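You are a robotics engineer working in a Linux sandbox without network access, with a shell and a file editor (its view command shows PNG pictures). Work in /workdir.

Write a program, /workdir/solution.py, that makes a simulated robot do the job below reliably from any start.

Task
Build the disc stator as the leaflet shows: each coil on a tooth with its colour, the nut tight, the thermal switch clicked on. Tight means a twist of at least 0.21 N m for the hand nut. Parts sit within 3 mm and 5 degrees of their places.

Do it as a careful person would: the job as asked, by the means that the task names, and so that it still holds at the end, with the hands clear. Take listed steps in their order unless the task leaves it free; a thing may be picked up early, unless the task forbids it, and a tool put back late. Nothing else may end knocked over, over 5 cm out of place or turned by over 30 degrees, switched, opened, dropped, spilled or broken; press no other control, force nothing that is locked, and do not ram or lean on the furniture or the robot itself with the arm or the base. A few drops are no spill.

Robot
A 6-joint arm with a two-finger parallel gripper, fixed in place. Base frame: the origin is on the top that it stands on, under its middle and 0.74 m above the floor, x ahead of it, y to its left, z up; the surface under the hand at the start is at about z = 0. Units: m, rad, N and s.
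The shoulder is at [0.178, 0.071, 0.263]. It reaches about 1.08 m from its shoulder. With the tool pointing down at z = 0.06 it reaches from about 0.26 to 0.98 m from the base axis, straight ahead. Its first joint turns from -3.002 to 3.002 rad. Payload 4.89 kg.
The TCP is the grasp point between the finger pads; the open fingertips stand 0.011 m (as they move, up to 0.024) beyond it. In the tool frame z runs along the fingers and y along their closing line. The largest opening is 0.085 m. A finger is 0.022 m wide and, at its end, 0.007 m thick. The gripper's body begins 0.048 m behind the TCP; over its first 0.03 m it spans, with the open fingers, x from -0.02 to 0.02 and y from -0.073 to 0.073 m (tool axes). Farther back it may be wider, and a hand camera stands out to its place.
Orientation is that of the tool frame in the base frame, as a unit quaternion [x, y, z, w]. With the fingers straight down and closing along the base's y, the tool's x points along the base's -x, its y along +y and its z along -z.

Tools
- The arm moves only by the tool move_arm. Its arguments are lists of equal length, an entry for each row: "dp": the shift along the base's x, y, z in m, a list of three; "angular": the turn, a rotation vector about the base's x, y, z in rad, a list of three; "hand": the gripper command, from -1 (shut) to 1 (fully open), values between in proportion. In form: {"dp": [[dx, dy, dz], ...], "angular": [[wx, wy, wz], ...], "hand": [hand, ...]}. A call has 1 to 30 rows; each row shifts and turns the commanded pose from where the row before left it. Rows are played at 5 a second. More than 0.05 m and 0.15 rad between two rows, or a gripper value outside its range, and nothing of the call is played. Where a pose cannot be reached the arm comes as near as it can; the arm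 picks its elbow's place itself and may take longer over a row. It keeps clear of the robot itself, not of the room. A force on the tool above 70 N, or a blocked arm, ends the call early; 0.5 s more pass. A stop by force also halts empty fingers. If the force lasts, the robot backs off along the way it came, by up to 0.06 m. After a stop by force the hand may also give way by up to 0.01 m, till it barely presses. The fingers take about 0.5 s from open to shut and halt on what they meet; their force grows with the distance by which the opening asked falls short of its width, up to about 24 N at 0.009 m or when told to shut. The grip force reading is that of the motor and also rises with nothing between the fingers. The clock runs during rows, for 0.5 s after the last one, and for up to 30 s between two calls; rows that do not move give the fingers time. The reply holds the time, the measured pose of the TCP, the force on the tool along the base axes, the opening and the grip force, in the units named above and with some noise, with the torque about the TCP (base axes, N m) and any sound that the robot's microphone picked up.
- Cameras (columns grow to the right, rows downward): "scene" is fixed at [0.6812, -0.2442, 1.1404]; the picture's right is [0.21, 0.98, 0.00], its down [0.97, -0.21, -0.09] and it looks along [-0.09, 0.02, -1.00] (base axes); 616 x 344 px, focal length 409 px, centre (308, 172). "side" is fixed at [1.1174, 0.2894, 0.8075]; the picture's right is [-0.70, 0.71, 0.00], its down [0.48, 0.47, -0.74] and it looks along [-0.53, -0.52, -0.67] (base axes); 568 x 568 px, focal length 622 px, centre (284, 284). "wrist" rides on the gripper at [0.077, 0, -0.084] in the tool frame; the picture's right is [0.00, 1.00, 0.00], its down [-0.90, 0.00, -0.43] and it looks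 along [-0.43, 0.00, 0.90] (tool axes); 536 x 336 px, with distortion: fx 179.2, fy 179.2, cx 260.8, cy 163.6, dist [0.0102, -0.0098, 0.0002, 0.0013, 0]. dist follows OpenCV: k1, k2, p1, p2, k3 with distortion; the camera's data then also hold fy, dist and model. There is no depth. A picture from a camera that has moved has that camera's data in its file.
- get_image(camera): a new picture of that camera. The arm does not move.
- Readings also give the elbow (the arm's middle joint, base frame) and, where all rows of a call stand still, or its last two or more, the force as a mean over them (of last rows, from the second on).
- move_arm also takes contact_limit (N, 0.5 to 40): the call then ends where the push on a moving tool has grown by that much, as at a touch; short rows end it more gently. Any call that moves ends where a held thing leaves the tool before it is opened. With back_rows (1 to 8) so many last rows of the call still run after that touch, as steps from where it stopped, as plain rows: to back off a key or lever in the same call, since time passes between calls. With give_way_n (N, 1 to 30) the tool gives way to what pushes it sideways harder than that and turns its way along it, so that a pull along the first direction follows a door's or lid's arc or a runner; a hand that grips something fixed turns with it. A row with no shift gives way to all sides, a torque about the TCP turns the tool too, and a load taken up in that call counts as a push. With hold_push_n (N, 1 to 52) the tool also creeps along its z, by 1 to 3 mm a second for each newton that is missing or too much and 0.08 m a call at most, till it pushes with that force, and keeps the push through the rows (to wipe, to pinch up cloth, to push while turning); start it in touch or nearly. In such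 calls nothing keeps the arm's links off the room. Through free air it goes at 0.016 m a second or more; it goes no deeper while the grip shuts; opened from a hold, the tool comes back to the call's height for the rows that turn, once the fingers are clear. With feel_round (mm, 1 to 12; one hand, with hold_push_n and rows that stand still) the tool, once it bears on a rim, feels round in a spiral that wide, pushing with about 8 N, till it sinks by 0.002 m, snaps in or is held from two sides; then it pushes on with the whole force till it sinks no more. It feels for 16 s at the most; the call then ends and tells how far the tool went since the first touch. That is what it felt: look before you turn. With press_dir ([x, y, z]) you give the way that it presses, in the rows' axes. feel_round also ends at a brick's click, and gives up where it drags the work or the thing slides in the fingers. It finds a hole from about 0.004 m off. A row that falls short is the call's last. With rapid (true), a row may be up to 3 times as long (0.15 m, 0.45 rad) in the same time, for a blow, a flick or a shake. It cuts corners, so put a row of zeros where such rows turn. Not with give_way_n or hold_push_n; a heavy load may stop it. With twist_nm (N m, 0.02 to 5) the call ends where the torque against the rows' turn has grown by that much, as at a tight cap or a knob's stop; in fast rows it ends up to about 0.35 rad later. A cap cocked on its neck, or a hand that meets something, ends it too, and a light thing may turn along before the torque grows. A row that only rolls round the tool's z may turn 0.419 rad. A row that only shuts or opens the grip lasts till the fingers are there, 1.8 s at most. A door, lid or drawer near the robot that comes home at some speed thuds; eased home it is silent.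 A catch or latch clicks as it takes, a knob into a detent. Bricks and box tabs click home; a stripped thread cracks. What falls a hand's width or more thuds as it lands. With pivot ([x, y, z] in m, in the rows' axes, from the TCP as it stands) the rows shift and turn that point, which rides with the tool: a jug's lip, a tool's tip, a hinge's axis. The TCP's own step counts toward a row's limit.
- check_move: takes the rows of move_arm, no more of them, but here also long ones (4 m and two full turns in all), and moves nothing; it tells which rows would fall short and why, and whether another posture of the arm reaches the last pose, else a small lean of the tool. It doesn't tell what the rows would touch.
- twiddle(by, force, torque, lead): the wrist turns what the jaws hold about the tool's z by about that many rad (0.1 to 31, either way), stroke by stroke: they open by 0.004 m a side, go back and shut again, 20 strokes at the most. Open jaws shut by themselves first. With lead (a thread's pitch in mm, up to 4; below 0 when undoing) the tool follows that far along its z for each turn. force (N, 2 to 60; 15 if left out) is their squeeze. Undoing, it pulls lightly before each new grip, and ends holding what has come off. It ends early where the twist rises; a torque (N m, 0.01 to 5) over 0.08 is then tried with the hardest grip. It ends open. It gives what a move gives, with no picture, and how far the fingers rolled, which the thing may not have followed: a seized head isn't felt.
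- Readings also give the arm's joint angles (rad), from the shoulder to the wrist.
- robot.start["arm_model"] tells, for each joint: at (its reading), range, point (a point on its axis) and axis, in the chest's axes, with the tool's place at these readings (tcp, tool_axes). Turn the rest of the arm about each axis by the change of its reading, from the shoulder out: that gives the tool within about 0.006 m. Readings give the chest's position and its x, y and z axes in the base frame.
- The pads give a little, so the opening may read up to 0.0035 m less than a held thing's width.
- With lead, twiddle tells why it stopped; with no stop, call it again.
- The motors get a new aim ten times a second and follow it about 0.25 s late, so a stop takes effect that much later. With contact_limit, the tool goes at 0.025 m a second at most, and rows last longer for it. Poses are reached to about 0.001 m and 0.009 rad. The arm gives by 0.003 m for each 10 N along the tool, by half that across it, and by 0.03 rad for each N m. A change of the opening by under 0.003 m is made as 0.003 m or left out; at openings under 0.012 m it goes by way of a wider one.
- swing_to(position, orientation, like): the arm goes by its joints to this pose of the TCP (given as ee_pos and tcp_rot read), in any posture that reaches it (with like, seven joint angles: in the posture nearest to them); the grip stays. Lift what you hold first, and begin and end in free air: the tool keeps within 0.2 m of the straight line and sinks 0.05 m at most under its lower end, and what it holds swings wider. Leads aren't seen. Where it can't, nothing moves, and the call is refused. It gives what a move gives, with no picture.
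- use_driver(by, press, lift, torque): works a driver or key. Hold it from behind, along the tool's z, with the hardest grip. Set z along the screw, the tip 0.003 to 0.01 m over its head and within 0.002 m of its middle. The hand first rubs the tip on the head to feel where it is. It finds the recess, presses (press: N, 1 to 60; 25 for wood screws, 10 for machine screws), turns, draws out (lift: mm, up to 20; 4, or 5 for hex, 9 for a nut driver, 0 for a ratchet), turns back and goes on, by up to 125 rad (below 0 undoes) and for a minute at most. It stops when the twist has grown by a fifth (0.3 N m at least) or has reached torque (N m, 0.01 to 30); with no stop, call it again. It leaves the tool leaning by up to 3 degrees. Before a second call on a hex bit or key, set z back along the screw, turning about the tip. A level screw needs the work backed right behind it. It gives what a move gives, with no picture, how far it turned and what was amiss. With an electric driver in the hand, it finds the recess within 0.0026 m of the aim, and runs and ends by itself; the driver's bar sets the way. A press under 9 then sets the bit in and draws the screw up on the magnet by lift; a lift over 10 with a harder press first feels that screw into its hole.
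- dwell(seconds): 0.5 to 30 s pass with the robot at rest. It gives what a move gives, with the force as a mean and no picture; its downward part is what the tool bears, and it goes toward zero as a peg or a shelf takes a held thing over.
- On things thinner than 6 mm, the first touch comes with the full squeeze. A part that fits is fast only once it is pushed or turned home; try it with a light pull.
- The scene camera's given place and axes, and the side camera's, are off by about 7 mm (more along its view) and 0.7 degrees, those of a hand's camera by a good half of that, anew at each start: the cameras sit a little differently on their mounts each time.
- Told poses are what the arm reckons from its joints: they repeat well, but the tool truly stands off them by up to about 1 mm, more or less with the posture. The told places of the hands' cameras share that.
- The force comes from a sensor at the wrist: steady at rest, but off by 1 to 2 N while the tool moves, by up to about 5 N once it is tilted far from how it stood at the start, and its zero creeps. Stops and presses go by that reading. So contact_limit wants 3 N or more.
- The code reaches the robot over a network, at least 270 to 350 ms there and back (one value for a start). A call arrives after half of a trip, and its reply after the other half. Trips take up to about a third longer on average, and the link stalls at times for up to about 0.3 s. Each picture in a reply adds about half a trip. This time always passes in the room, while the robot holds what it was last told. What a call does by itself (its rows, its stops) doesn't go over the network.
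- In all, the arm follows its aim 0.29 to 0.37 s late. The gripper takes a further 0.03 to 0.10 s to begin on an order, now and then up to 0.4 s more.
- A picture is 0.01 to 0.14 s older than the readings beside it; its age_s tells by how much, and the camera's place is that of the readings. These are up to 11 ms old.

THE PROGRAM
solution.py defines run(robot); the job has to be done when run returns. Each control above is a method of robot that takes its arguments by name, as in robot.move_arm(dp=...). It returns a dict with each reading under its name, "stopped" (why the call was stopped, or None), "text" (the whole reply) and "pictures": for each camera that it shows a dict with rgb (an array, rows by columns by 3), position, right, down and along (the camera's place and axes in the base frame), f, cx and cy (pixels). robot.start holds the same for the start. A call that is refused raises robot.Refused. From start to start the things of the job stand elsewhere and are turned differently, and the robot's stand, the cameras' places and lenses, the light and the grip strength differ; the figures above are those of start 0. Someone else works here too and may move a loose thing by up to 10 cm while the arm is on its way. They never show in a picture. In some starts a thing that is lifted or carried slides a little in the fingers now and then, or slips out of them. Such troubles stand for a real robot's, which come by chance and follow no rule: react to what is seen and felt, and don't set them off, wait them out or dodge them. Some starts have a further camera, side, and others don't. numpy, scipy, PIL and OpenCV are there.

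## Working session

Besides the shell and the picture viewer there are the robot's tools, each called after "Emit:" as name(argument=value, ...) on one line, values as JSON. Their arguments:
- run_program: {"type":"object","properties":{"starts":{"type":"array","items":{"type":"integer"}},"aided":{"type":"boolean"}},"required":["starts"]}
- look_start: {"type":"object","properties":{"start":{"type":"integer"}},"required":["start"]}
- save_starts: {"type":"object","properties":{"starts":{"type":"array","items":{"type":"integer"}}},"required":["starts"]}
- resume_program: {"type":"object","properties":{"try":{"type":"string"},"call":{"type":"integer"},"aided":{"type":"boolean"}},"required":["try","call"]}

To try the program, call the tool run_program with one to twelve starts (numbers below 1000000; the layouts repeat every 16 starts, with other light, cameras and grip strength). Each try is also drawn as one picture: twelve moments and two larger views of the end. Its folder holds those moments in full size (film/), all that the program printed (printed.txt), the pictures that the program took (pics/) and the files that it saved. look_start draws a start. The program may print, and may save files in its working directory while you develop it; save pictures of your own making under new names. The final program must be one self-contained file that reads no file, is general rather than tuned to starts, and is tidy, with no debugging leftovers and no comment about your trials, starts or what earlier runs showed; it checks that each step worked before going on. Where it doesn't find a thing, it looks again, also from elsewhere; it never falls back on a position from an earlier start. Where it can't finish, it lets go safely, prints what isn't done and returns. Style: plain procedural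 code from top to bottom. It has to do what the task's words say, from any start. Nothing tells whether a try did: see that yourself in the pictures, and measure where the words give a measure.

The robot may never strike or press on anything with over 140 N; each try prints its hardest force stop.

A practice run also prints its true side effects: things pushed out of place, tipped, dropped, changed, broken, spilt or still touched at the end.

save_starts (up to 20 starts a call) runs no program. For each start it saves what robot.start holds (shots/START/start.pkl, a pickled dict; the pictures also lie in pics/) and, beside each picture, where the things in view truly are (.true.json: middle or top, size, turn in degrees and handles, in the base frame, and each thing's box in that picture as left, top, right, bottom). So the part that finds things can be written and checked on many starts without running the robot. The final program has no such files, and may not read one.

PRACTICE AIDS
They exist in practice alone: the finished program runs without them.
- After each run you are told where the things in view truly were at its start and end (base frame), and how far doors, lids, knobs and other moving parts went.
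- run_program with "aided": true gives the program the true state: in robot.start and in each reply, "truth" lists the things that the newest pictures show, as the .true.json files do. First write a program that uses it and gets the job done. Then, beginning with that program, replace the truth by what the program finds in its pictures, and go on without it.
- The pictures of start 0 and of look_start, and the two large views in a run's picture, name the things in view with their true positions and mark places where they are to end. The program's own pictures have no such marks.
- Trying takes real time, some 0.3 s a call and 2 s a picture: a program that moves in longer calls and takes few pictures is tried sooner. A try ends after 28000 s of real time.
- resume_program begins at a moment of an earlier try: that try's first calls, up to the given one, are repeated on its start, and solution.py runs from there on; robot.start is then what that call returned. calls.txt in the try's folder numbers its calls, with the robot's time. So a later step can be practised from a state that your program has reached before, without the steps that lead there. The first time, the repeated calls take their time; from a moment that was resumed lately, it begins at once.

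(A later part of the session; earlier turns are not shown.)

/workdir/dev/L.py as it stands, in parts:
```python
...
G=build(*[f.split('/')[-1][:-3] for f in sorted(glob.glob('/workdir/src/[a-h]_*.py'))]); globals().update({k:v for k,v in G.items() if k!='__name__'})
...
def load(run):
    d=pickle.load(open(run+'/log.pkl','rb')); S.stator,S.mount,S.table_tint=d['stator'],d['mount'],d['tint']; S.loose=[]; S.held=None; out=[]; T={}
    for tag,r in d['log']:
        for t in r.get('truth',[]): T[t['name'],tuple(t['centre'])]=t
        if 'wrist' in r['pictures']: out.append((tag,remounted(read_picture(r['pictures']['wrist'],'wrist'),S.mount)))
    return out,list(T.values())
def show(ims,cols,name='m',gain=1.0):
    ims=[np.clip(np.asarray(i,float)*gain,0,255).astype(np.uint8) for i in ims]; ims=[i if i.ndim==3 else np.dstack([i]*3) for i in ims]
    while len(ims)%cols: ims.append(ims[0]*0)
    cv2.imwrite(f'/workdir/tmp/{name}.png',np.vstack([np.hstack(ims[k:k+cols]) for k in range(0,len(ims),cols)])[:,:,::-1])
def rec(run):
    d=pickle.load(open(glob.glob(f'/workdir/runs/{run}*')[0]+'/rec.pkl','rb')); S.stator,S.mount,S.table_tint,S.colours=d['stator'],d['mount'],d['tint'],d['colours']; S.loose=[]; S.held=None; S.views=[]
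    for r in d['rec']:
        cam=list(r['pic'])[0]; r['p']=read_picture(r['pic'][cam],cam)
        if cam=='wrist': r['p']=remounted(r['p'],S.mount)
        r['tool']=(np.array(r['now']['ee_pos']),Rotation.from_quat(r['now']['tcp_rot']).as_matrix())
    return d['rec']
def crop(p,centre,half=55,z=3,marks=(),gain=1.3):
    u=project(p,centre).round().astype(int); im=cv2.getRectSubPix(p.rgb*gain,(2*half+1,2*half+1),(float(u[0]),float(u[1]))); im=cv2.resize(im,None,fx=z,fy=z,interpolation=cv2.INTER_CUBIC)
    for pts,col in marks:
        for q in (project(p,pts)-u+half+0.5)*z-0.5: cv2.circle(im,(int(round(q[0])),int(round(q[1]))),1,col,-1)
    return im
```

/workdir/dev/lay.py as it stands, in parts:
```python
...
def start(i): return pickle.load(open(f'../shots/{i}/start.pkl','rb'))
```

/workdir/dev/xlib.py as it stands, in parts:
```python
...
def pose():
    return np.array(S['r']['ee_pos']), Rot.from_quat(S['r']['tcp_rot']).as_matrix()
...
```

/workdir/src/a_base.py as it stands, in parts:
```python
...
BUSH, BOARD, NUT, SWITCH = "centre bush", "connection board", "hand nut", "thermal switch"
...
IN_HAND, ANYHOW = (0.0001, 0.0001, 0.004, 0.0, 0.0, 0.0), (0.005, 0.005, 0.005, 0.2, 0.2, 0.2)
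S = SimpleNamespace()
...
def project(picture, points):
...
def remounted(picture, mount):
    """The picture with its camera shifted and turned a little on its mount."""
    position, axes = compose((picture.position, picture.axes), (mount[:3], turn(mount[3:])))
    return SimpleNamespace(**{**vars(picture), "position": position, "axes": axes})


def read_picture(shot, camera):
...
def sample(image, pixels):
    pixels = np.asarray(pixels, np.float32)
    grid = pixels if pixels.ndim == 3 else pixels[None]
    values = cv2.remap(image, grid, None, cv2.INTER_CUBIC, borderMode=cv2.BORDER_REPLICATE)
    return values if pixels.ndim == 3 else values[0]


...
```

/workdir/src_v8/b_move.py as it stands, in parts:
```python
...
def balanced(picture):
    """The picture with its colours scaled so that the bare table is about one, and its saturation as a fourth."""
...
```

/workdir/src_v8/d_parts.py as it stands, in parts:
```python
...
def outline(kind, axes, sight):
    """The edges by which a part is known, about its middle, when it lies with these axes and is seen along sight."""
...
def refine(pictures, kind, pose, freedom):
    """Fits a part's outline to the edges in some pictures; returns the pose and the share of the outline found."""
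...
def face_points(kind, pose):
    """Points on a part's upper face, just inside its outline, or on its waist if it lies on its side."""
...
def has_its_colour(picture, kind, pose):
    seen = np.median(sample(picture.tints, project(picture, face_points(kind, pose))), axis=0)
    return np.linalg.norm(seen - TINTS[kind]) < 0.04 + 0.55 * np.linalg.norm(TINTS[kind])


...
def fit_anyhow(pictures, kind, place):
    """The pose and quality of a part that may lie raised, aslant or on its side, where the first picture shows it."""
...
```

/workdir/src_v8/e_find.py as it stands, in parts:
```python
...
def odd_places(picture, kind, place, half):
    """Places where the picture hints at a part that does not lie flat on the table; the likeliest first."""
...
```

View /workdir/runs/073_start171/film.png

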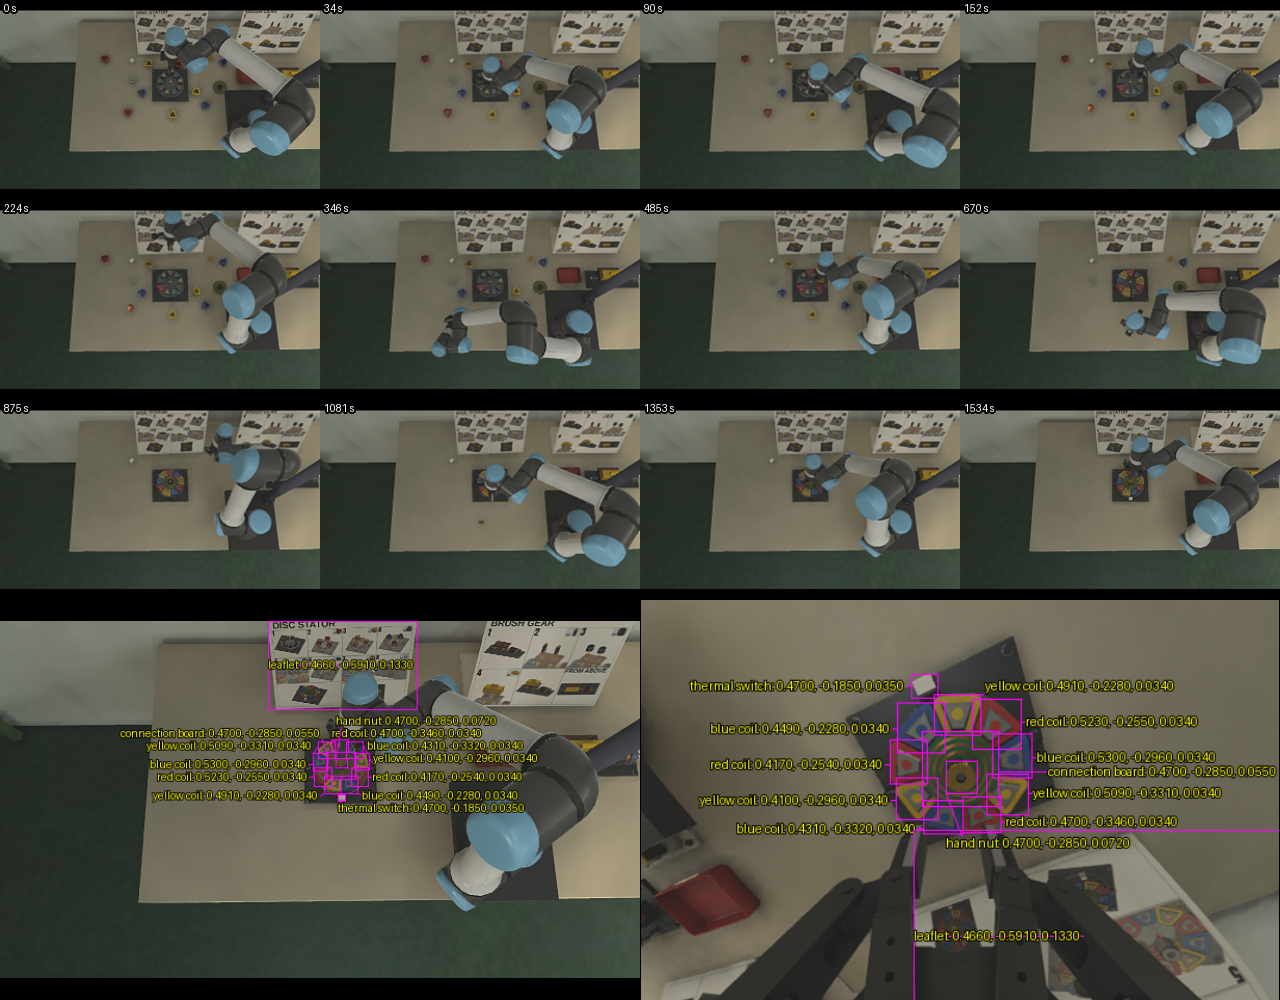

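Emit:
run_program(starts=[71,182,183,184,185,186,187,188,189,190,191,199])

```text
start 71: the program ran to its end; ended at 4183 s after 1503 calls; force stops 0; side effects: none; picture: runs/074_start71/film.png
truly, at the start (base frame, m): red coil middle [0.253, -0.217, 0.012], turned 159.0 degrees; yellow coil middle [0.413, -0.644, 0.012], turned 147.0 degrees; blue coil middle [0.262, -0.698, 0.012], turned 114.0 degrees; red coil middle [0.568, -0.677, 0.012], turned 180.0 degrees; yellow coil middle [0.407, -0.525, 0.012], turned -38.0 degrees; blue coil middle [0.281, -0.361, 0.012], turned -134.0 degrees; red coil middle [0.47, -0.819, 0.012], turned -159.0 degrees; yellow coil middle [-0.195, -0.375, 0.012], turned 89.0 degrees; blue coil middle [0.092, -0.61, 0.012], turned 2.0 degrees; centre bush middle [0.35, -0.419, 0.012], turned 35.0 degrees; connection board middle [-0.042, -0.442, 0.009], turned -131.0 degrees; hand nut middle [-0.006, -0.255, 0.008], turned -130.0 degrees; thermal switch middle [0.323, -0.589, 0.008], turned -143.0 degrees; leaflet middle [-0.006, -0.724, 0.133], turned 135.0 degrees
truly, at the end (base frame, m): red coil middle [0.123, -0.542, 0.034], turned -136.0 degrees; yellow coil middle [0.116, -0.464, 0.034], turned 145.0 degrees; blue coil middle [0.105, -0.504, 0.034], turned -175.0 degrees; red coil middle [0.225, -0.515, 0.034], turned -15.0 degrees; yellow coil middle [0.221, -0.474, 0.034], turned 25.0 degrees; blue coil middle [0.192, -0.443, 0.034], turned 65.0 degrees; red coil middle [0.15, -0.439, 0.034], turned 105.0 degrees; yellow coil middle [0.161, -0.559, 0.034], turned -95.0 degrees; blue coil middle [0.201, -0.548, 0.034], turned -55.0 degrees; centre bush middle [0.166, -0.499, 0.034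], turned -107.0 degrees; connection board middle [0.166, -0.499, 0.055], turned 139.0 degrees; hand nut middle [0.166, -0.499, 0.072], turned 169.0 degrees; thermal switch middle [0.237, -0.428, 0.035], turned 135.0 degrees; leaflet middle [-0.018, -0.74, 0.133], turned 139.0 degrees
Trying again: the blue coil slipped out of the fingers.
Trying again: the centre bush slipped out of the fingers.
Trying again: the fingers did not close on the centre bush.
Trying again: the fingers did not close on the centre bush.
The stator is built.

start 182: the program ran to its end; ended at 957 s after 439 calls; force stops 0; side effects: none; picture: runs/074_start182/film.png
truly, at the start (base frame, m): red coil middle [0.523, -0.36, 0.012], turned -86.0 degrees; yellow coil middle [0.953, -0.229, 0.012], turned -13.0 degrees; blue coil middle [0.681, -0.173, 0.012], turned -2.0 degrees; red coil middle [0.794, -0.304, 0.012], turned -135.0 degrees; yellow coil middle [0.653, -0.237, 0.012], turned 88.0 degrees; blue coil middle [0.293, -0.101, 0.012], turned 49.0 degrees; red coil middle [0.803, -0.112, 0.012], turned -11.0 degrees; yellow coil middle [0.513, -0.033, 0.012], turned -108.0 degrees; blue coil middle [0.447, -0.383, 0.012], turned -123.0 degrees; centre bush middle [0.771, -0.406, 0.012], turned -164.0 degrees; connection board middle [0.207, -0.402, 0.009], turned 18.0 degrees; hand nut middle [0.166, -0.134, 0.008], turned 176.0 degrees; thermal switch middle [0.655, -0.414, 0.008], turned 130.0 degrees; leaflet middle [0.504, -0.552, 0.133], turned 177.0 degrees
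truly, at the end (base frame, m): red coil middle [0.417, -0.204, 0.034], turned 151.0 degrees; yellow coil middle [0.491, -0.178, 0.034], turned 70.0 degrees; blue coil middle [0.53, -0.245, 0.034], turned -10.0 degrees; red coil middle [0.47, -0.296, 0.034], turned -90.0 degrees; yellow coil middle [0.41, -0.246, 0.034], turned -170.0 degrees; blue coil middle [0.449, -0.177, 0.034], turned 110.0 degrees; red coil middle [0.523, -0.204, 0.034], turned 30.0 degrees; yellow coil middle [0.509, -0.281, 0.034], turned -50.0 degrees; blue coil middle [0.431, -0.282, 0.034], turned -130.0 degrees; centre bush middle [0.47, -0.235, 0.034], turned 106.0 degrees; connection board middle [0.47, -0.235, 0.055], turned 153.0 degrees; hand nut middle [0.47, -0.235, 0.072], turned 110.0 degrees; thermal switch middle [0.47, -0.135, 0.035], turned 180.0 degrees; leaflet middle [0.504, -0.552, 0.133], turned 177.0 degrees
The stator is built.

start 183: the program ran to its end; ended at 955 s after 471 calls; force stops 0; side effects: none; picture: runs/074_start183/film.png
truly, at the start (base frame, m): red coil middle [0.253, -0.217, 0.012], turned 159.0 degrees; yellow coil middle [0.413, -0.644, 0.012], turned 147.0 degrees; blue coil middle [0.262, -0.698, 0.012], turned 114.0 degrees; red coil middle [0.568, -0.677, 0.012], turned 180.0 degrees; yellow coil middle [0.407, -0.525, 0.012], turned -38.0 degrees; blue coil middle [0.281, -0.361, 0.012], turned -134.0 degrees; red coil middle [0.47, -0.819, 0.012], turned -159.0 degrees; yellow coil middle [-0.195, -0.375, 0.012], turned 89.0 degrees; blue coil middle [0.092, -0.61, 0.012], turned 2.0 degrees; centre bush middle [0.35, -0.419, 0.012], turned 35.0 degrees; connection board middle [-0.042, -0.442, 0.009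], turned -131.0 degrees; hand nut middle [-0.006, -0.255, 0.008], turned -130.0 degrees; thermal switch middle [0.323, -0.589, 0.008], turned -143.0 degrees
truly, at the end (base frame, m): red coil middle [0.123, -0.542, 0.034], turned -135.0 degrees; yellow coil middle [0.116, -0.464, 0.034], turned 145.0 degrees; blue coil middle [0.192, -0.444, 0.034], turned 65.0 degrees; red coil middle [0.225, -0.515, 0.034], turned -15.0 degrees; yellow coil middle [0.221, -0.473, 0.034], turned 25.0 degrees; blue coil middle [0.106, -0.504, 0.034], turned -175.0 degrees; red coil middle [0.15, -0.44, 0.034], turned 105.0 degrees; yellow coil middle [0.161, -0.559, 0.034], turned -94.0 degrees; blue coil middle [0.201, -0.548, 0.034], turned -55.0 degrees; centre bush middle [0.166, -0.499, 0.034], turned -55.0 degrees; connection board middle [0.166, -0.499, 0.055], turned 139.0 degrees; hand nut middle [0.166, -0.499, 0.072], turned 120.0 degrees; thermal switch middle [0.237, -0.428, 0.035], turned 136.0 degrees; leaflet middle [-0.006, -0.724, 0.133], turned 135.0 degrees
The stator is built.

start 184: the program ran to its end; ended at 984 s after 461 calls; force stops 0; side effects: none; picture: runs/074_start184/film.png
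truly, at the start (base frame, m): red coil middle [0.57, -0.06, 0.012], turned -131.0 degrees; yellow coil middle [0.538, -0.433, 0.012], turned -1.0 degrees; blue coil middle [0.779, -0.129, 0.012], turned 147.0 degrees; red coil middle [0.634, -0.428, 0.012], turned 89.0 degrees; yellow coil middle [0.93, -0.312, 0.012], turned -30.0 degrees; blue coil middle [0.176, -0.492, 0.012], turned 147.0 degrees; red coil middle [0.829, -0.321, 0.012], turned 123.0 degrees; yellow coil middle [0.283, -0.054, 0.012], turned -16.0 degrees; blue coil middle [0.323, -0.386, 0.012], turned -8.0 degrees; centre bush middle [0.834, -0.515, 0.012], turned -111.0 degrees; connection board middle [0.361, -0.175, 0.009], turned 74.0 degrees; hand nut middle [0.151, -0.405, 0.008], turned 133.0 degrees; thermal switch middle [0.838, -0.126, 0.008], turned -5.0 degrees; leaflet middle [0.519, -0.597, 0.133], turned -178.0 degrees
truly, at the end (base frame, m): red coil middle [0.52, -0.346, 0.034], turned -90.0 degrees; yellow coil middle [0.46, -0.296, 0.034], turned -170.0 degrees; blue coil middle [0.48, -0.332, 0.034], turned -130.0 degrees; red coil middle [0.573, -0.255, 0.034], turned 30.0 degrees; yellow coil middle [0.559, -0.331, 0.034], turned -50.0 degrees; blue coil middle [0.5, -0.228, 0.034], turned 110.0 degrees; red coil middle [0.467, -0.254, 0.034], turned 150.0 degrees; yellow coil middle [0.541, -0.227, 0.034], turned 70.0 degrees; blue coil middle [0.58, -0.296, 0.034], turned -10.0 degrees; centre bush middle [0.52, -0.285, 0.034], turned 141.0 degrees; connection board middle [0.52, -0.285, 0.055], turned 72.0 degrees; hand nut middle [0.52, -0.285, 0.072], turned 164.0 degrees; thermal switch middle [0.52, -0.185, 0.035], turned -180.0 degrees; leaflet middle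 [0.519, -0.597, 0.133], turned -178.0 degrees
Trying again: the red coil slipped out of the fingers.
Trying again: the centre bush slipped out of the fingers.
Trying again: the connection board slipped out of the fingers.
The stator is built.

start 185: the program ran to its end; ended at 844 s after 400 calls; force stops 0; side effects: none; picture: runs/074_start185/film.png
truly, at the start (base frame, m): red coil middle [0.238, -0.229, 0.012], turned 167.0 degrees; yellow coil middle [0.705, -0.366, 0.012], turned -34.0 degrees; blue coil middle [0.921, -0.257, 0.012], turned 149.0 degrees; red coil middle [0.686, -0.158, 0.012], turned -23.0 degrees; yellow coil middle [0.78, -0.155, 0.012], turned 106.0 degrees; blue coil middle [0.496, -0.423, 0.012], turned -17.0 degrees; red coil middle [0.522, -0.111, 0.012], turned 40.0 degrees; yellow coil middle [0.413, -0.076, 0.012], turned 141.0 degrees; blue coil middle [0.17, -0.498, 0.012], turned -179.0 degrees; centre bush middle [0.622, -0.422, 0.012], turned -76.0 degrees; connection board middle [0.3, -0.327, 0.009], turned 89.0 degrees; hand nut middle [0.394, -0.415, 0.008], turned -84.0 degrees; thermal switch middle [0.793, -0.243, 0.008], turned 20.0 degrees
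truly, at the end (base frame, m): red coil middle [0.573, -0.255, 0.034], turned 30.0 degrees; yellow coil middle [0.54, -0.228, 0.034], turned 70.0 degrees; blue coil middle [0.481, -0.332, 0.034], turned -130.0 degrees; red coil middle [0.467, -0.255, 0.034], turned 150.0 degrees; yellow coil middle [0.559, -0.331, 0.034], turned -50.0 degrees; blue coil middle [0.58, -0.295, 0.034], turned -10.0 degrees; red coil middle [0.52, -0.346, 0.034], turned -90.0 degrees; yellow coil middle [0.46, -0.295, 0.034], turned -170.0 degrees; blue coil middle [0.499, -0.227, 0.034], turned 110.0 degrees; centre bush middle [0.52, -0.285, 0.034], turned 14.0 degrees; connection board middle [0.52, -0.285, 0.055], turned 89.0 degrees; hand nut middle [0.52, -0.285, 0.072], turned -58.0 degrees; thermal switch middle [0.52, -0.185, 0.035], turned -180.0 degrees; leaflet middle [0.489, -0.585, 0.133], turned 179.0 degrees
The stator is built.

start 186: the program ran to its end; ended at 1151 s after 504 calls; force stops 0; side effects: none; picture: runs/074_start186/film.png
truly, at the start (base frame, m): red coil middle [0.481, -0.436, 0.012], turned 172.0 degrees; yellow coil middle [0.748, -0.139, 0.012], turned 89.0 degrees; blue coil middle [0.949, -0.39, 0.012], turned 142.0 degrees; red coil middle [0.93, -0.063, 0.012], turned -161.0 degrees; yellow coil middle [0.934, -0.213, 0.012], turned -122.0 degrees; blue coil middle [0.492, -0.147, 0.012], turned 13.0 degrees; red coil middle [0.567, -0.454, 0.012], turned 32.0 degrees; yellow coil middle [0.593, -0.116, 0.012], turned 1.0 degrees; blue coil middle [0.295, -0.271, 0.012], turned -121.0 degrees; centre bush middle [0.775, -0.29, 0.012], turned -116.0 degrees; connection board middle [0.254, -0.492, 0.009],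 turned 15.0 degrees; hand nut middle [0.301, -0.168, 0.008], turned 115.0 degrees; thermal switch middle [0.735, -0.052, 0.008], turned -177.0 degrees; new carbon brush middle [0.097, -0.22, 0.029], turned -180.0 degrees; scrap tray middle [0.075, -0.335, 0.015], turned -180.0 degrees; leaflet middle [0.584, -0.608, 0.133], turned 178.0 degrees
truly, at the end (base frame, m): red coil middle [0.57, -0.346, 0.034], turned -91.0 degrees; yellow coil middle [0.609, -0.332, 0.034], turned -50.0 degrees; blue coil middle [0.63, -0.296, 0.034], turned -9.0 degrees; red coil middle [0.517, -0.255, 0.034], turned 150.0 degrees; yellow coil middle [0.51, -0.296, 0.034], turned -170.0 degrees; blue coil middle [0.549, -0.228, 0.034], turned 110.0 degrees; red coil middle [0.623, -0.254, 0.034], turned 30.0 degrees; yellow coil middle [0.591, -0.228, 0.034], turned 70.0 degrees; blue coil middle [0.531, -0.332, 0.034], turned -130.0 degrees; centre bush middle [0.57, -0.285, 0.034], turned -72.0 degrees; connection board middle [0.57, -0.285, 0.055], turned -165.0 degrees; hand nut middle [0.57, -0.285, 0.072], turned 145.0 degrees; thermal switch middle [0.57, -0.185, 0.035], turned -180.0 degrees; leaflet middle [0.584, -0.608, 0.133], turned 178.0 degrees
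Trying again: the fingers did not close on the blue coil.
The stator is built.

start 187: the program ran to its end; ended at 1101 s after 497 calls; force stops 0; side effects: none; picture: runs/074_start187/film.png
truly, at the start (base frame, m): red coil middle [0.414, -0.416, 0.012], turned 177.0 degrees; yellow coil middle [0.602, -0.422, 0.012], turned 83.0 degrees; blue coil middle [0.642, -0.229, 0.012], turned 47.0 degrees; red coil middle [0.732, -0.108, 0.012], turned 153.0 degrees; yellow coil middle [0.462, -0.088, 0.012], turned -158.0 degrees; blue coil middle [0.259, -0.148, 0.012], turned 111.0 degrees; red coil middle [0.884, -0.456, 0.012], turned 169.0 degrees; yellow coil middle [0.31, -0.235, 0.012], turned 81.0 degrees; blue coil middle [0.126, -0.426, 0.012], turned -70.0 degrees; centre bush middle [0.704, -0.309, 0.012], turned -11.0 degrees; connection board middle [0.158, -0.263, 0.009], turned -70.0 degrees; hand nut middle [0.205, -0.455, 0.008], turned -68.0 degrees; thermal switch middle [0.711, -0.445, 0.008], turned -38.0 degrees; scrap tray middle [-0.025, -0.335, 0.015], turned -180.0 degrees; new carbon brush middle [-0.003, -0.22, 0.029], turned -180.0 degrees; leaflet middle [-0.15, -0.589, 0.133], turned -180.0 degrees
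truly, at the end (base frame, m): red coil middle [0.522, -0.254, 0.034], turned 30.0 degrees; yellow coil middle [0.491, -0.228, 0.034], turned 70.0 degrees; blue coil middle [0.53, -0.295, 0.034], turned -10.0 degrees; red coil middle [0.47, -0.346, 0.034], turned -91.0 degrees; yellow coil middle [0.509, -0.331, 0.034], turned -50.0 degrees; blue coil middle [0.431, -0.331, 0.034], turned -130.0 degrees; red coil middle [0.417, -0.254, 0.034], turned 150.0 degrees; yellow coil middle [0.41, -0.296, 0.034], turned -170.0 degrees; blue coil middle [0.449, -0.227, 0.034], turned 110.0 degrees; centre bush middle [0.47, -0.285, 0.034], turned -101.0 degrees; connection board middle [0.47, -0.285, 0.055], turned -24.0 degrees; hand nut middle [0.47, -0.285, 0.072], turned -39.0 degrees; thermal switch middle [0.47, -0.185, 0.035], turned -180.0 degrees; leaflet middle [0.466, -0.591, 0.133], turned -178.0 degrees
The stator is built.

start 188: the program ran to its end; ended at 869 s after 443 calls; force stops 0; side effects: none; picture: runs/074_start188/film.png
truly, at the start (base frame, m): red coil middle [0.451, -0.427, 0.012], turned -142.0 degrees; yellow coil middle [0.691, -0.249, 0.012], turned 148.0 degrees; blue coil middle [0.844, -0.449, 0.012], turned -57.0 degrees; red coil middle [0.602, -0.111, 0.012], turned 25.0 degrees; yellow coil middle [0.955, -0.233, 0.012], turned -137.0 degrees; blue coil middle [0.408, -0.106, 0.012], turned 31.0 degrees; red coil middle [0.707, -0.397, 0.012], turned 3.0 degrees; yellow coil middle [0.209, -0.34, 0.012], turned 114.0 degrees; blue coil middle [0.318, -0.286, 0.012], turned 131.0 degrees; centre bush middle [0.788, -0.207, 0.012], turned 49.0 degrees; connection board middle [0.352, -0.409, 0.009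], turned 83.0 degrees; hand nut middle [0.255, -0.415, 0.008], turned -27.0 degrees; thermal switch middle [0.79, -0.3, 0.008], turned 27.0 degrees
truly, at the end (base frame, m): red coil middle [0.52, -0.346, 0.034], turned -89.0 degrees; yellow coil middle [0.541, -0.228, 0.034], turned 70.0 degrees; blue coil middle [0.481, -0.331, 0.034], turned -129.0 degrees; red coil middle [0.573, -0.254, 0.034], turned 30.0 degrees; yellow coil middle [0.559, -0.331, 0.034], turned -50.0 degrees; blue coil middle [0.499, -0.227, 0.034], turned 110.0 degrees; red coil middle [0.467, -0.254, 0.034], turned 150.0 degrees; yellow coil middle [0.46, -0.296, 0.034], turned -169.0 degrees; blue coil middle [0.58, -0.295, 0.034], turned -9.0 degrees; centre bush middle [0.52, -0.285, 0.034], turned 4.0 degrees; connection board middle [0.52, -0.285, 0.055], turned 128.0 degrees; hand nut middle [0.52, -0.285, 0.072], turned -5.0 degrees; thermal switch middle [0.52, -0.185, 0.035], turned -180.0 degrees; leaflet middle [0.592, -0.598, 0.133], turned 179.0 degrees
Trying again: the fingers did not close on the red coil.
Trying again: the red coil slipped out of the fingers.
The stator is built.

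start 189: the program ran to its end; ended at 2 s after 2 calls; force stops 0; side effects: none; picture: runs/074_start189/film.png
truly, at the start (base frame, m): red coil middle [0.124, -0.308, 0.012], turned 60.0 degrees; yellow coil middle [0.422, -0.72, 0.012], turned -26.0 degrees; blue coil middle [0.389, -0.851, 0.012], turned 157.0 degrees; red coil middle [0.336, -0.553, 0.012], turned 146.0 degrees; yellow coil middle [0.281, -0.648, 0.012], turned 26.0 degrees; blue coil middle [0.297, -0.388, 0.012], turned 155.0 degrees; red coil middle [0.228, -0.89, 0.012], turned -51.0 degrees; yellow coil middle [0.03, -0.422, 0.012], turned -35.0 degrees; blue coil middle [-0.114, -0.332, 0.012], turned 153.0 degrees; centre bush middle [0.263, -0.818, 0.012], turned -115.0 degrees; connection board middle [-0.111, -0.509, 0.009], turned 144.0 degrees; hand nut middle [-0.201, -0.396, 0.008], turned -165.0 degrees; thermal switch middle [0.089, -0.71, 0.008], turned -31.0 degrees; new carbon brush middle [-0.158, -0.153, 0.029], turned 135.0 degrees; scrap tray middle [-0.255, -0.219, 0.015], turned 135.0 degrees; new carbon brush middle [-0.196, -0.115, 0.029], turned 135.0 degrees
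truly, at the end (base frame, m): red coil middle [0.124, -0.308, 0.012], turned 60.0 degrees; yellow coil middle [0.422, -0.72, 0.012], turned -26.0 degrees; blue coil middle [0.389, -0.851, 0.012], turned 157.0 degrees; red coil middle [0.336, -0.553, 0.012], turned 146.0 degrees; yellow coil middle [0.281, -0.648, 0.012], turned 26.0 degrees; blue coil middle [0.297, -0.388, 0.012], turned 155.0 degrees; red coil middle [0.228, -0.89, 0.012], turned -51.0 degrees; yellow coil middle [0.03, -0.422, 0.012], turned -35.0 degrees; blue coil middle [-0.114, -0.332, 0.012], turned 153.0 degrees; centre bush middle [0.263, -0.818, 0.012], turned -115.0 degrees; connection board middle [-0.111, -0.509, 0.009], turned 144.0 degrees; hand nut middle [-0.201, -0.396, 0.008], turned -165.0 degrees; thermal switch middle [0.089, -0.71, 0.008], turned -31.0 degrees; new carbon brush middle [-0.158, -0.153, 0.029], turned 135.0 degrees; scrap tray middle [-0.255, -0.219, 0.015], turned 135.0 degrees; new carbon brush middle [-0.196, -0.115, 0.029], turned 135.0 degrees
Stopped: the arm found no way into the posture that it needs. Not done: red coil, yellow coil, blue coil, centre bush, connection board, hand nut, thermal switch.

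start 190: the program ran to its end; ended at 1107 s after 488 calls; force stops 0; side effects: none; picture: runs/074_start190/film.png
truly, at the start (base frame, m): red coil middle [0.334, -0.165, 0.012], turned 24.0 degrees; yellow coil middle [0.838, -0.049, 0.012], turned -174.0 degrees; blue coil middle [1.005, -0.193, 0.012], turned 48.0 degrees; red coil middle [0.859, -0.377, 0.012], turned -172.0 degrees; yellow coil middle [1.029, -0.272, 0.012], turned -90.0 degrees; blue coil middle [0.32, -0.392, 0.012], turned -89.0 degrees; red coil middle [0.871, -0.254, 0.012], turned -143.0 degrees; yellow coil middle [0.595, -0.045, 0.012], turned 13.0 degrees; blue coil middle [0.357, -0.266, 0.012], turned 123.0 degrees; centre bush middle [0.909, -0.106, 0.012], turned 88.0 degrees; connection board middle [0.501, -0.267, 0.009], turned 137.0 degrees; hand nut middle [0.543, -0.382, 0.008], turned 19.0 degrees; thermal switch middle [0.911, -0.176, 0.008], turned 94.0 degrees; leaflet middle [0.694, -0.542, 0.133], turned 177.0 degrees
truly, at the end (base frame, m): red coil middle [0.617, -0.204, 0.034], turned 150.0 degrees; yellow coil middle [0.709, -0.282, 0.034], turned -50.0 degrees; blue coil middle [0.65, -0.178, 0.034], turned 111.0 degrees; red coil middle [0.723, -0.204, 0.034], turned 30.0 degrees; yellow coil middle [0.691, -0.177, 0.034], turned 70.0 degrees; blue coil middle [0.73, -0.245, 0.034], turned -10.0 degrees; red coil middle [0.67, -0.296, 0.034], turned -90.0 degrees; yellow coil middle [0.61, -0.246, 0.034], turned -170.0 degrees; blue coil middle [0.63, -0.282, 0.034], turned -130.0 degrees; centre bush middle [0.67, -0.235, 0.034], turned -47.0 degrees; connection board middle [0.67, -0.235, 0.055], turned 137.0 degrees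; hand nut middle [0.67, -0.235, 0.072], turned 133.0 degrees; thermal switch middle [0.67, -0.135, 0.035], turned -180.0 degrees; leaflet middle [0.694, -0.542, 0.133], turned 177.0 degrees
Trying again: the fingers did not close on the yellow coil.
The stator is built.

start 191: the program ran to its end; ended at 1013 s after 474 calls; force stops 0; side effects: none; picture: runs/074_start191/film.png
truly, at the start (base frame, m): red coil middle [0.221, -0.279, 0.012], turned -38.0 degrees; yellow coil middle [0.706, -0.286, 0.012], turned -7.0 degrees; blue coil middle [0.756, -0.41, 0.012], turned 135.0 degrees; red coil middle [0.875, -0.43, 0.012], turned -80.0 degrees; yellow coil middle [0.513, -0.045, 0.012], turned -30.0 degrees; blue coil middle [0.297, -0.167, 0.012], turned -34.0 degrees; red coil middle [0.833, -0.212, 0.012], turned -56.0 degrees; yellow coil middle [0.101, -0.341, 0.012], turned 101.0 degrees; blue coil middle [0.168, -0.446, 0.012], turned 161.0 degrees; centre bush middle [0.605, -0.072, 0.012], turned -160.0 degrees; connection board middle [0.326, -0.416, 0.009], turned -104.0 degrees; hand nut middle [0.439, -0.449, 0.008], turned -62.0 degrees; thermal switch middle [0.537, -0.45, 0.008], turned -3.0 degrees
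truly, at the end (base frame, m): red coil middle [0.47, -0.346, 0.034], turned -90.0 degrees; yellow coil middle [0.491, -0.227, 0.034], turned 70.0 degrees; blue coil middle [0.431, -0.332, 0.034], turned -130.0 degrees; red coil middle [0.523, -0.254, 0.034], turned 30.0 degrees; yellow coil middle [0.41, -0.295, 0.034], turned -170.0 degrees; blue coil middle [0.53, -0.296, 0.034], turned -10.0 degrees; red coil middle [0.417, -0.254, 0.034], turned 150.0 degrees; yellow coil middle [0.509, -0.331, 0.034], turned -50.0 degrees; blue coil middle [0.449, -0.228, 0.034], turned 110.0 degrees; centre bush middle [0.47, -0.285, 0.034], turned -71.0 degrees; connection board middle [0.47, -0.284, 0.055], turned -105.0 degrees; hand nut middle [0.47, -0.285, 0.072], turned -35.0 degrees; thermal switch middle [0.47, -0.185, 0.035], turned -180.0 degrees; leaflet middle [0.48, -0.602, 0.133], turned -177.0 degrees
Trying again: the fingers did not close on the red coil.
The stator is built.

start 199: the program ran to its end; ended at 1057 s after 501 calls; force stops 0; side effects: none; picture: runs/074_start199/film.png
truly, at the start (base frame, m): red coil middle [0.253, -0.217, 0.012], turned 159.0 degrees; yellow coil middle [0.413, -0.644, 0.012], turned 147.0 degrees; blue coil middle [0.262, -0.698, 0.012], turned 114.0 degrees; red coil middle [0.568, -0.677, 0.012], turned 180.0 degrees; yellow coil middle [0.407, -0.525, 0.012], turned -38.0 degrees; blue coil middle [0.281, -0.361, 0.012], turned -134.0 degrees; red coil middle [0.47, -0.819, 0.012], turned -159.0 degrees; yellow coil middle [-0.195, -0.375, 0.012], turned 89.0 degrees; blue coil middle [0.092, -0.61, 0.012], turned 2.0 degrees; centre bush middle [0.35, -0.419, 0.012], turned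 35.0 degrees; connection board middle [-0.042, -0.442, 0.009], turned -131.0 degrees; hand nut middle [-0.006, -0.255, 0.008], turned -130.0 degrees; thermal switch middle [0.323, -0.589, 0.008], turned -143.0 degrees
truly, at the end (base frame, m): red coil middle [0.123, -0.541, 0.034], turned -135.0 degrees; yellow coil middle [0.116, -0.464, 0.034], turned 145.0 degrees; blue coil middle [0.192, -0.444, 0.034], turned 65.0 degrees; red coil middle [0.225, -0.514, 0.034], turned -15.0 degrees; yellow coil middle [0.221, -0.474, 0.034], turned 25.0 degrees; blue coil middle [0.105, -0.503, 0.034], turned -175.0 degrees; red coil middle [0.15, -0.44, 0.034], turned 105.0 degrees; yellow coil middle [0.161, -0.56, 0.034], turned -96.0 degrees; blue coil middle [0.201, -0.549, 0.034], turned -55.0 degrees; centre bush middle [0.166, -0.499, 0.034], turned -56.0 degrees; connection board middle [0.166, -0.499, 0.055], turned 138.0 degrees; hand nut middle [0.166, -0.499, 0.072], turned 124.0 degrees; thermal switch middle [0.237, -0.428, 0.035], turned 135.0 degrees; leaflet middle [-0.006, -0.724, 0.133], turned 135.0 degrees
Trying again: the fingers did not close on the blue coil.
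The stator is built.
```

```bash
cd /workdir; cat runs/074_start189/calls.txt; python3 - <<'EOF'
import cv2,glob,numpy as np
fs=sorted(glob.glob('runs/074_start71/film/*.png'))
ref=cv2.imread(fs[0],0).astype(np.float32); s=2
box=(slice(int(22*s),int(42*s)),slice(int(152*s),int(180*s)))
print([(f.split('/')[-1][3:-4], *np.round(cv2.phaseCorrelate(ref[box].copy(),cv2.imread(f,0).astype(np.float32)[box].copy())[0],1).tolist()) for f in fs])
ims=[cv2.imread(sorted(glob.glob('runs/074_start189/film/*.png'))[0])]+[cv2.imread(fs[k]) for k in (6,7,8,9,11)]
ims=[cv2.resize(i,None,fx=0.8,fy=0.8,interpolation=cv2.INTER_AREA) for i in ims]
cv2.imwrite('tmp/m.png',np.vstack([np.hstack(ims[:3]),np.hstack(ims[3:])]))
EOF
```

```text
1 1.5 s move_arm
[('0s', 0.0, 0.0), ('90s', -0.0, 0.2), ('203s', -0.0, 0.1), ('317s', -0.0, 0.2), ('657s', -0.0, 0.2), ('1015s', -0.0, 0.2), ('1412s', -0.0, 0.2), ('1944s', -0.0, 0.2), ('2654s', 0.6, -1.3), ('3103s', 0.9, -3.2), ('3628s', 0.3, -0.8), ('4183s', 0.9, -3.3)]
```

View /workdir/tmp/m.png

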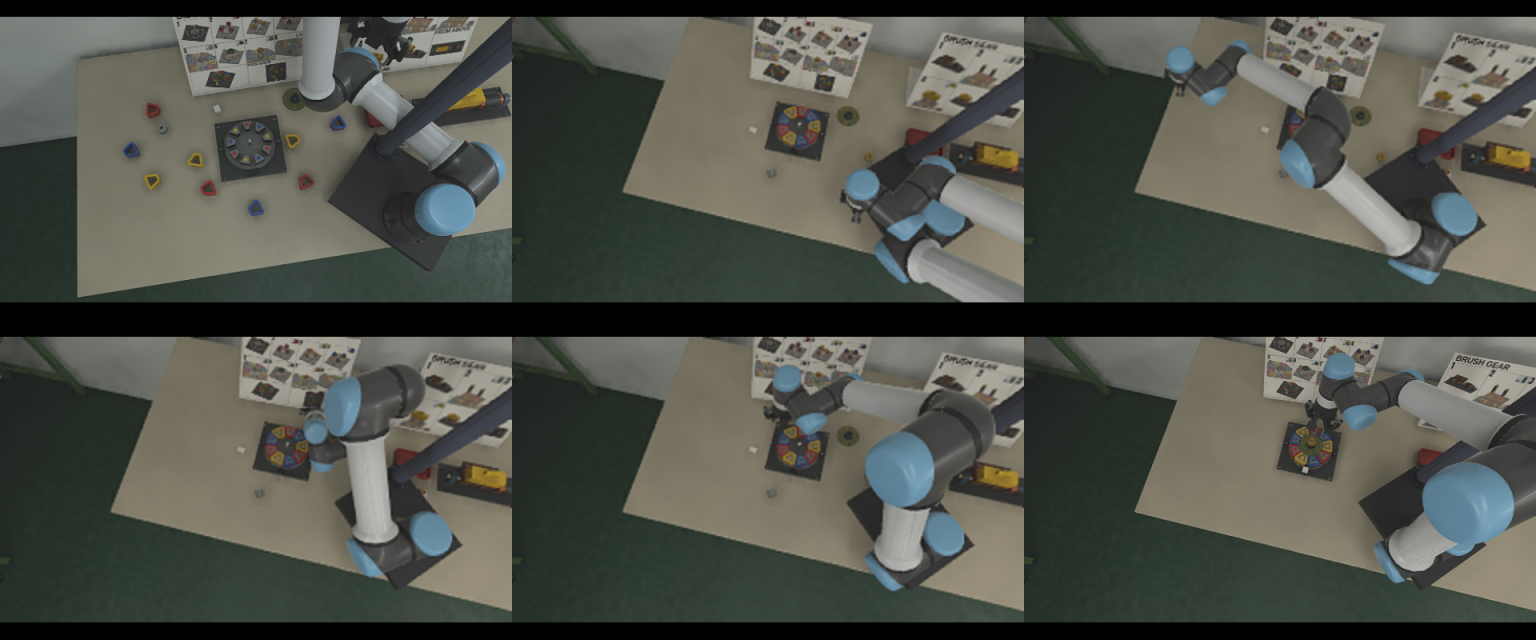

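Emit:
save_starts(starts=[189])

```text
shots/189: start.pkl, pics/000_scene.true.json, pics/000_wrist.true.json, pics/000_side.true.json
```

```bash
cd /workdir/dev; cat > s71.py <<'EOF'
from L import *
import json,re
G['log']=lambda *a:None
rec('033_start71'); S.filled={}
def rd(f):
    j=json.load(open(f[:-3]+'json')); j['rgb']=cv2.imread(f)[...,::-1]
    return balanced(remounted(read_picture(j,'wrist'),S.mount))
F=sorted(glob.glob('/workdir/runs/074_start71/pics/*_wrist.png'),key=lambda f:int(f.split('/')[-1].split('_')[0]))
C=[l.split() for l in open('/workdir/runs/074_start71/calls.txt')]
GI=[(int(c[0]),float(c[1])) for c in C if c[3]=='get_image']
EOF
cat > p.py <<'EOF'
from s71 import *
s=pickle.load(open('/workdir/shots/189/start.pkl','rb')); print(s['joint angles'],s['elbow'])
print(len(F),len(GI)); off=len(GI)-len(F)
out=[]
for k,f in enumerate(F):
    n,t=GI[k+off]
    if t>700:
        j=json.load(open(f[:-3]+'json')); p=np.array(j['position']); ax=np.column_stack([j['right'],j['down'],j['along']])
        d=ax@np.array([0,-np.sin(0.2),np.cos(0.2)]); hit=p-d*(p[2]-0.015)/d[2]
        prev=[c[3] for c in C[GI[k+off-1][0]:n-1]]
        if prev.count('move_arm')>3: out.append(f"k{k} c{n} {t:.0f}s moves {prev.count('move_arm')} looks at {hit[:2]}")
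print('\n'.join(out))
EOF
python3 p.py
```

```text
[1.37, -1.639, 0.0, 1.463, -0.176, 1.571, 1.368] [-0.0322, -0.414, 0.2339]
387 387
k68 c342 719s moves 5 looks at [ 0.158 -0.427]
k69 c348 728s moves 4 looks at [ 0.185 -0.485]
k72 c367 751s moves 9 looks at [ 0.186 -0.486]
k255 c969 2660s moves 7 looks at [ 0.181 -0.479]
k281 c1059 2933s moves 7 looks at [ 0.181 -0.479]
k354 c1307 3711s moves 9 looks at [ 0.396 -0.434]
k356 c1319 3733s moves 6 looks at [ 0.166 -0.469]
k357 c1327 3745s moves 6 looks at [ 0.179 -0.488]
k360 c1348 3777s moves 11 looks at [ 0.312 -0.304]
k362 c1359 3797s moves 5 looks at [ 0.174 -0.47 ]
k363 c1367 3808s moves 6 looks at [ 0.178 -0.488]
k366 c1386 3838s moves 9 looks at [ 0.294 -0.324]
k368 c1399 3860s moves 7 looks at [ 0.166 -0.466]
k370 c1407 3872s moves 5 looks at [ 0.178 -0.48 ]
k371 c1421 4041s moves 9 looks at [ 0.166 -0.53 ]
k377 c1450 4087s moves 9 looks at [ 0.361 -0.603]
k382 c1478 4138s moves 11 looks at [ 0.334 -0.626]
k385 c1494 4168s moves 7 looks at [ 0.265 -0.399]
k386 c1502 4181s moves 6 looks at [ 0.175 -0.487]
```

```bash
cd /workdir/dev; cat > p.py <<'EOF'
from s71 import *
ims=[]
for k in (72,73,74,75,76,77,254,280,353):
    p=rd(F[k]); im=p.rgb.copy(); cv2.putText(im,f'{k} {GI[k][1]:.0f}s',(5,20),0,0.7,(255,255,0),2); ims.append(im)
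show(ims,3)
EOF
python3 p.py
```

```text
(no output)
```

View /workdir/tmp/m.png

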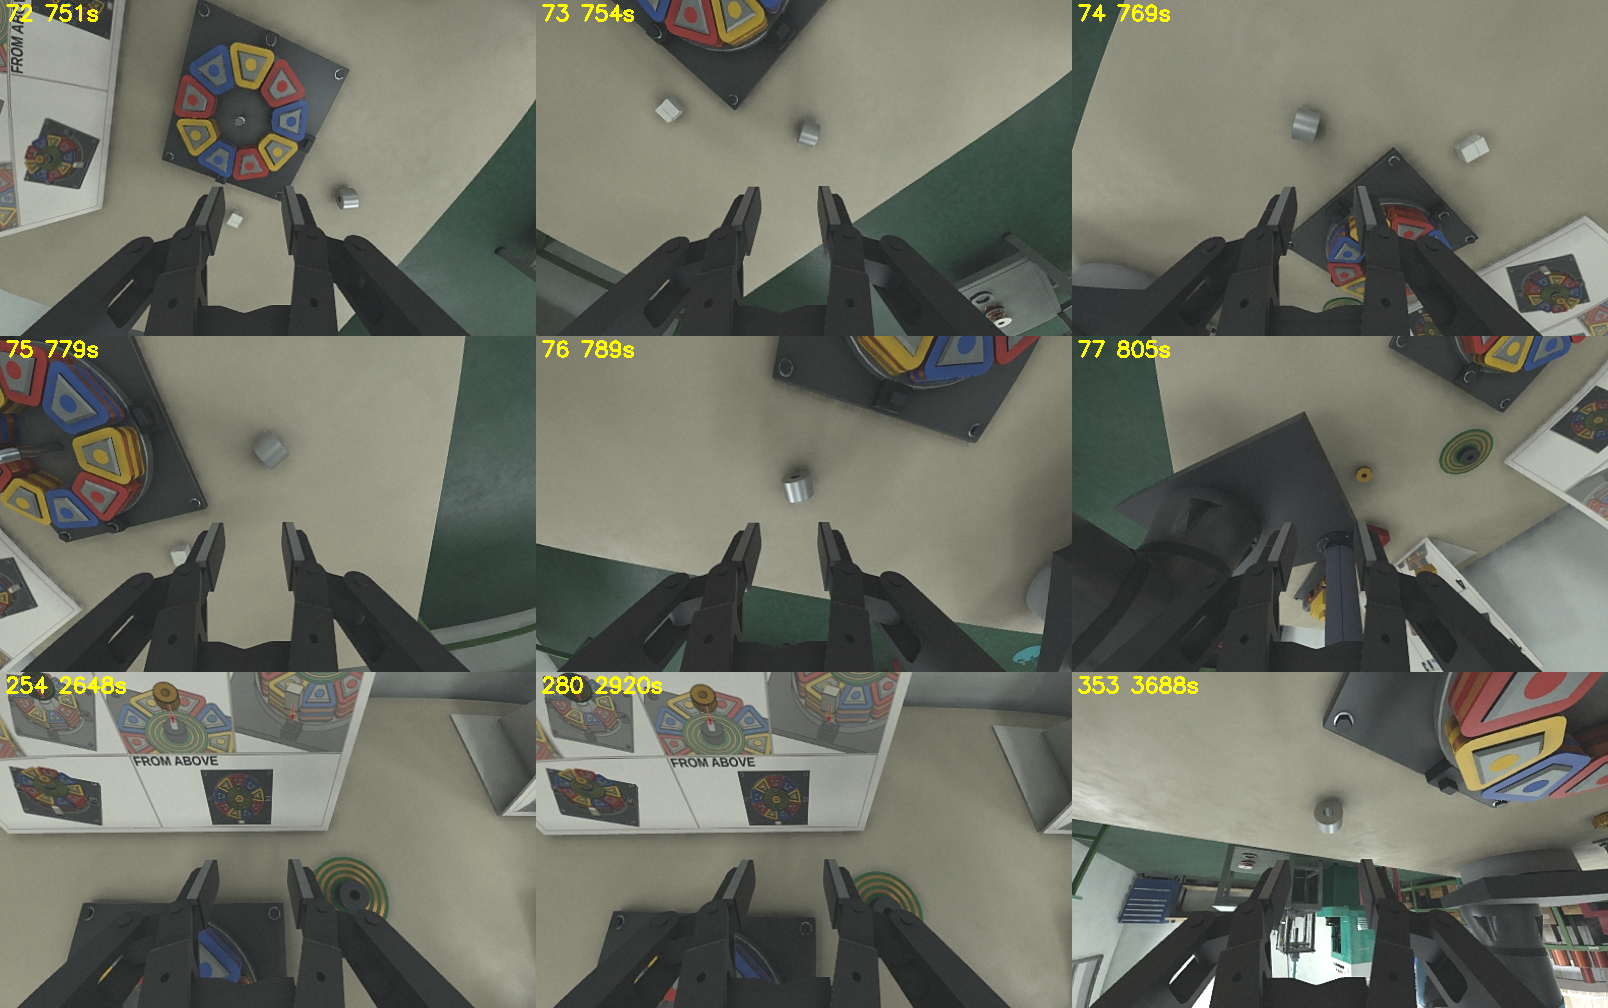

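```bash
cd /workdir/dev; cat > p.py <<'EOF'
from s71 import *
P=[rd(F[k]) for k in (73,74,75,76)]; place=np.array([0.37,-0.41,0.0]); ims=[]
t=time.time(); pose,q=fit_anyhow(P,BUSH,np.array([0.365,-0.408,0.017])); print(pose[0],pose[1][:,2],q,time.time()-t)
for p in P:
    pp,qq=refine([p],BUSH,pose,ANYHOW); print('single',qq,'colour',has_its_colour(p,BUSH,pose),np.median(sample(p.tints,project(p,face_points(BUSH,pose))),0),'odd',odd_places(p,BUSH,place,0.19)[:3])
    rows=outline(BUSH,pose[1],pose[0]-p.position)
    ims.append(crop(p,pose[0],half=30,z=5,marks=[(pose[0]+rows[:,:3],(255,0,0))],gain=1.1))
for p in P:
    d=SimpleNamespace(**{**vars(p),'rgb':np.repeat((128+10*100*(p.layers[...,2]-p.layers[...,0]))[...,None],3,2)})
    ims.append(crop(d,pose[0],half=30,z=5,gain=1))
for p in P:
    d=SimpleNamespace(**{**vars(p),'rgb':np.repeat((128+1000*(p.tints[...,1]-p.tints[...,0]))[...,None]*0.7,3,2)})
    ims.append(crop(d,pose[0],half=30,z=5,gain=1))
show(ims,4); print(S.table_tint)
EOF
python3 p.py
```

```text
[ 0.355 -0.395  0.017] [0.272 0.962 0.016] 0.4895833333333333 6.279503583908081
single 0.7291666666666666 colour True [-0.053  0.083] odd [array([ 0.359, -0.393,  0.008]), array([ 0.329, -0.607, -0.02 ]), array([ 0.453, -0.481,  0.039])]
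single 0.7291666666666666 colour True [-0.057  0.088] odd [array([ 0.353, -0.394,  0.007]), array([ 0.239, -0.34 ,  0.02 ]), array([ 0.319, -0.599, -0.006])]
single 0.7291666666666666 colour True [-0.055  0.079] odd [array([ 0.358, -0.398,  0.004]), array([ 0.445, -0.488,  0.025]), array([ 0.352, -0.525,  0.016])]
single 0.6458333333333334 colour True [-0.049  0.094] odd [array([ 0.356, -0.394,  0.021]), array([ 0.304, -0.498,  0.031]), array([ 0.256, -0.567,  0.037])]
[ 0.004 -0.123]
```

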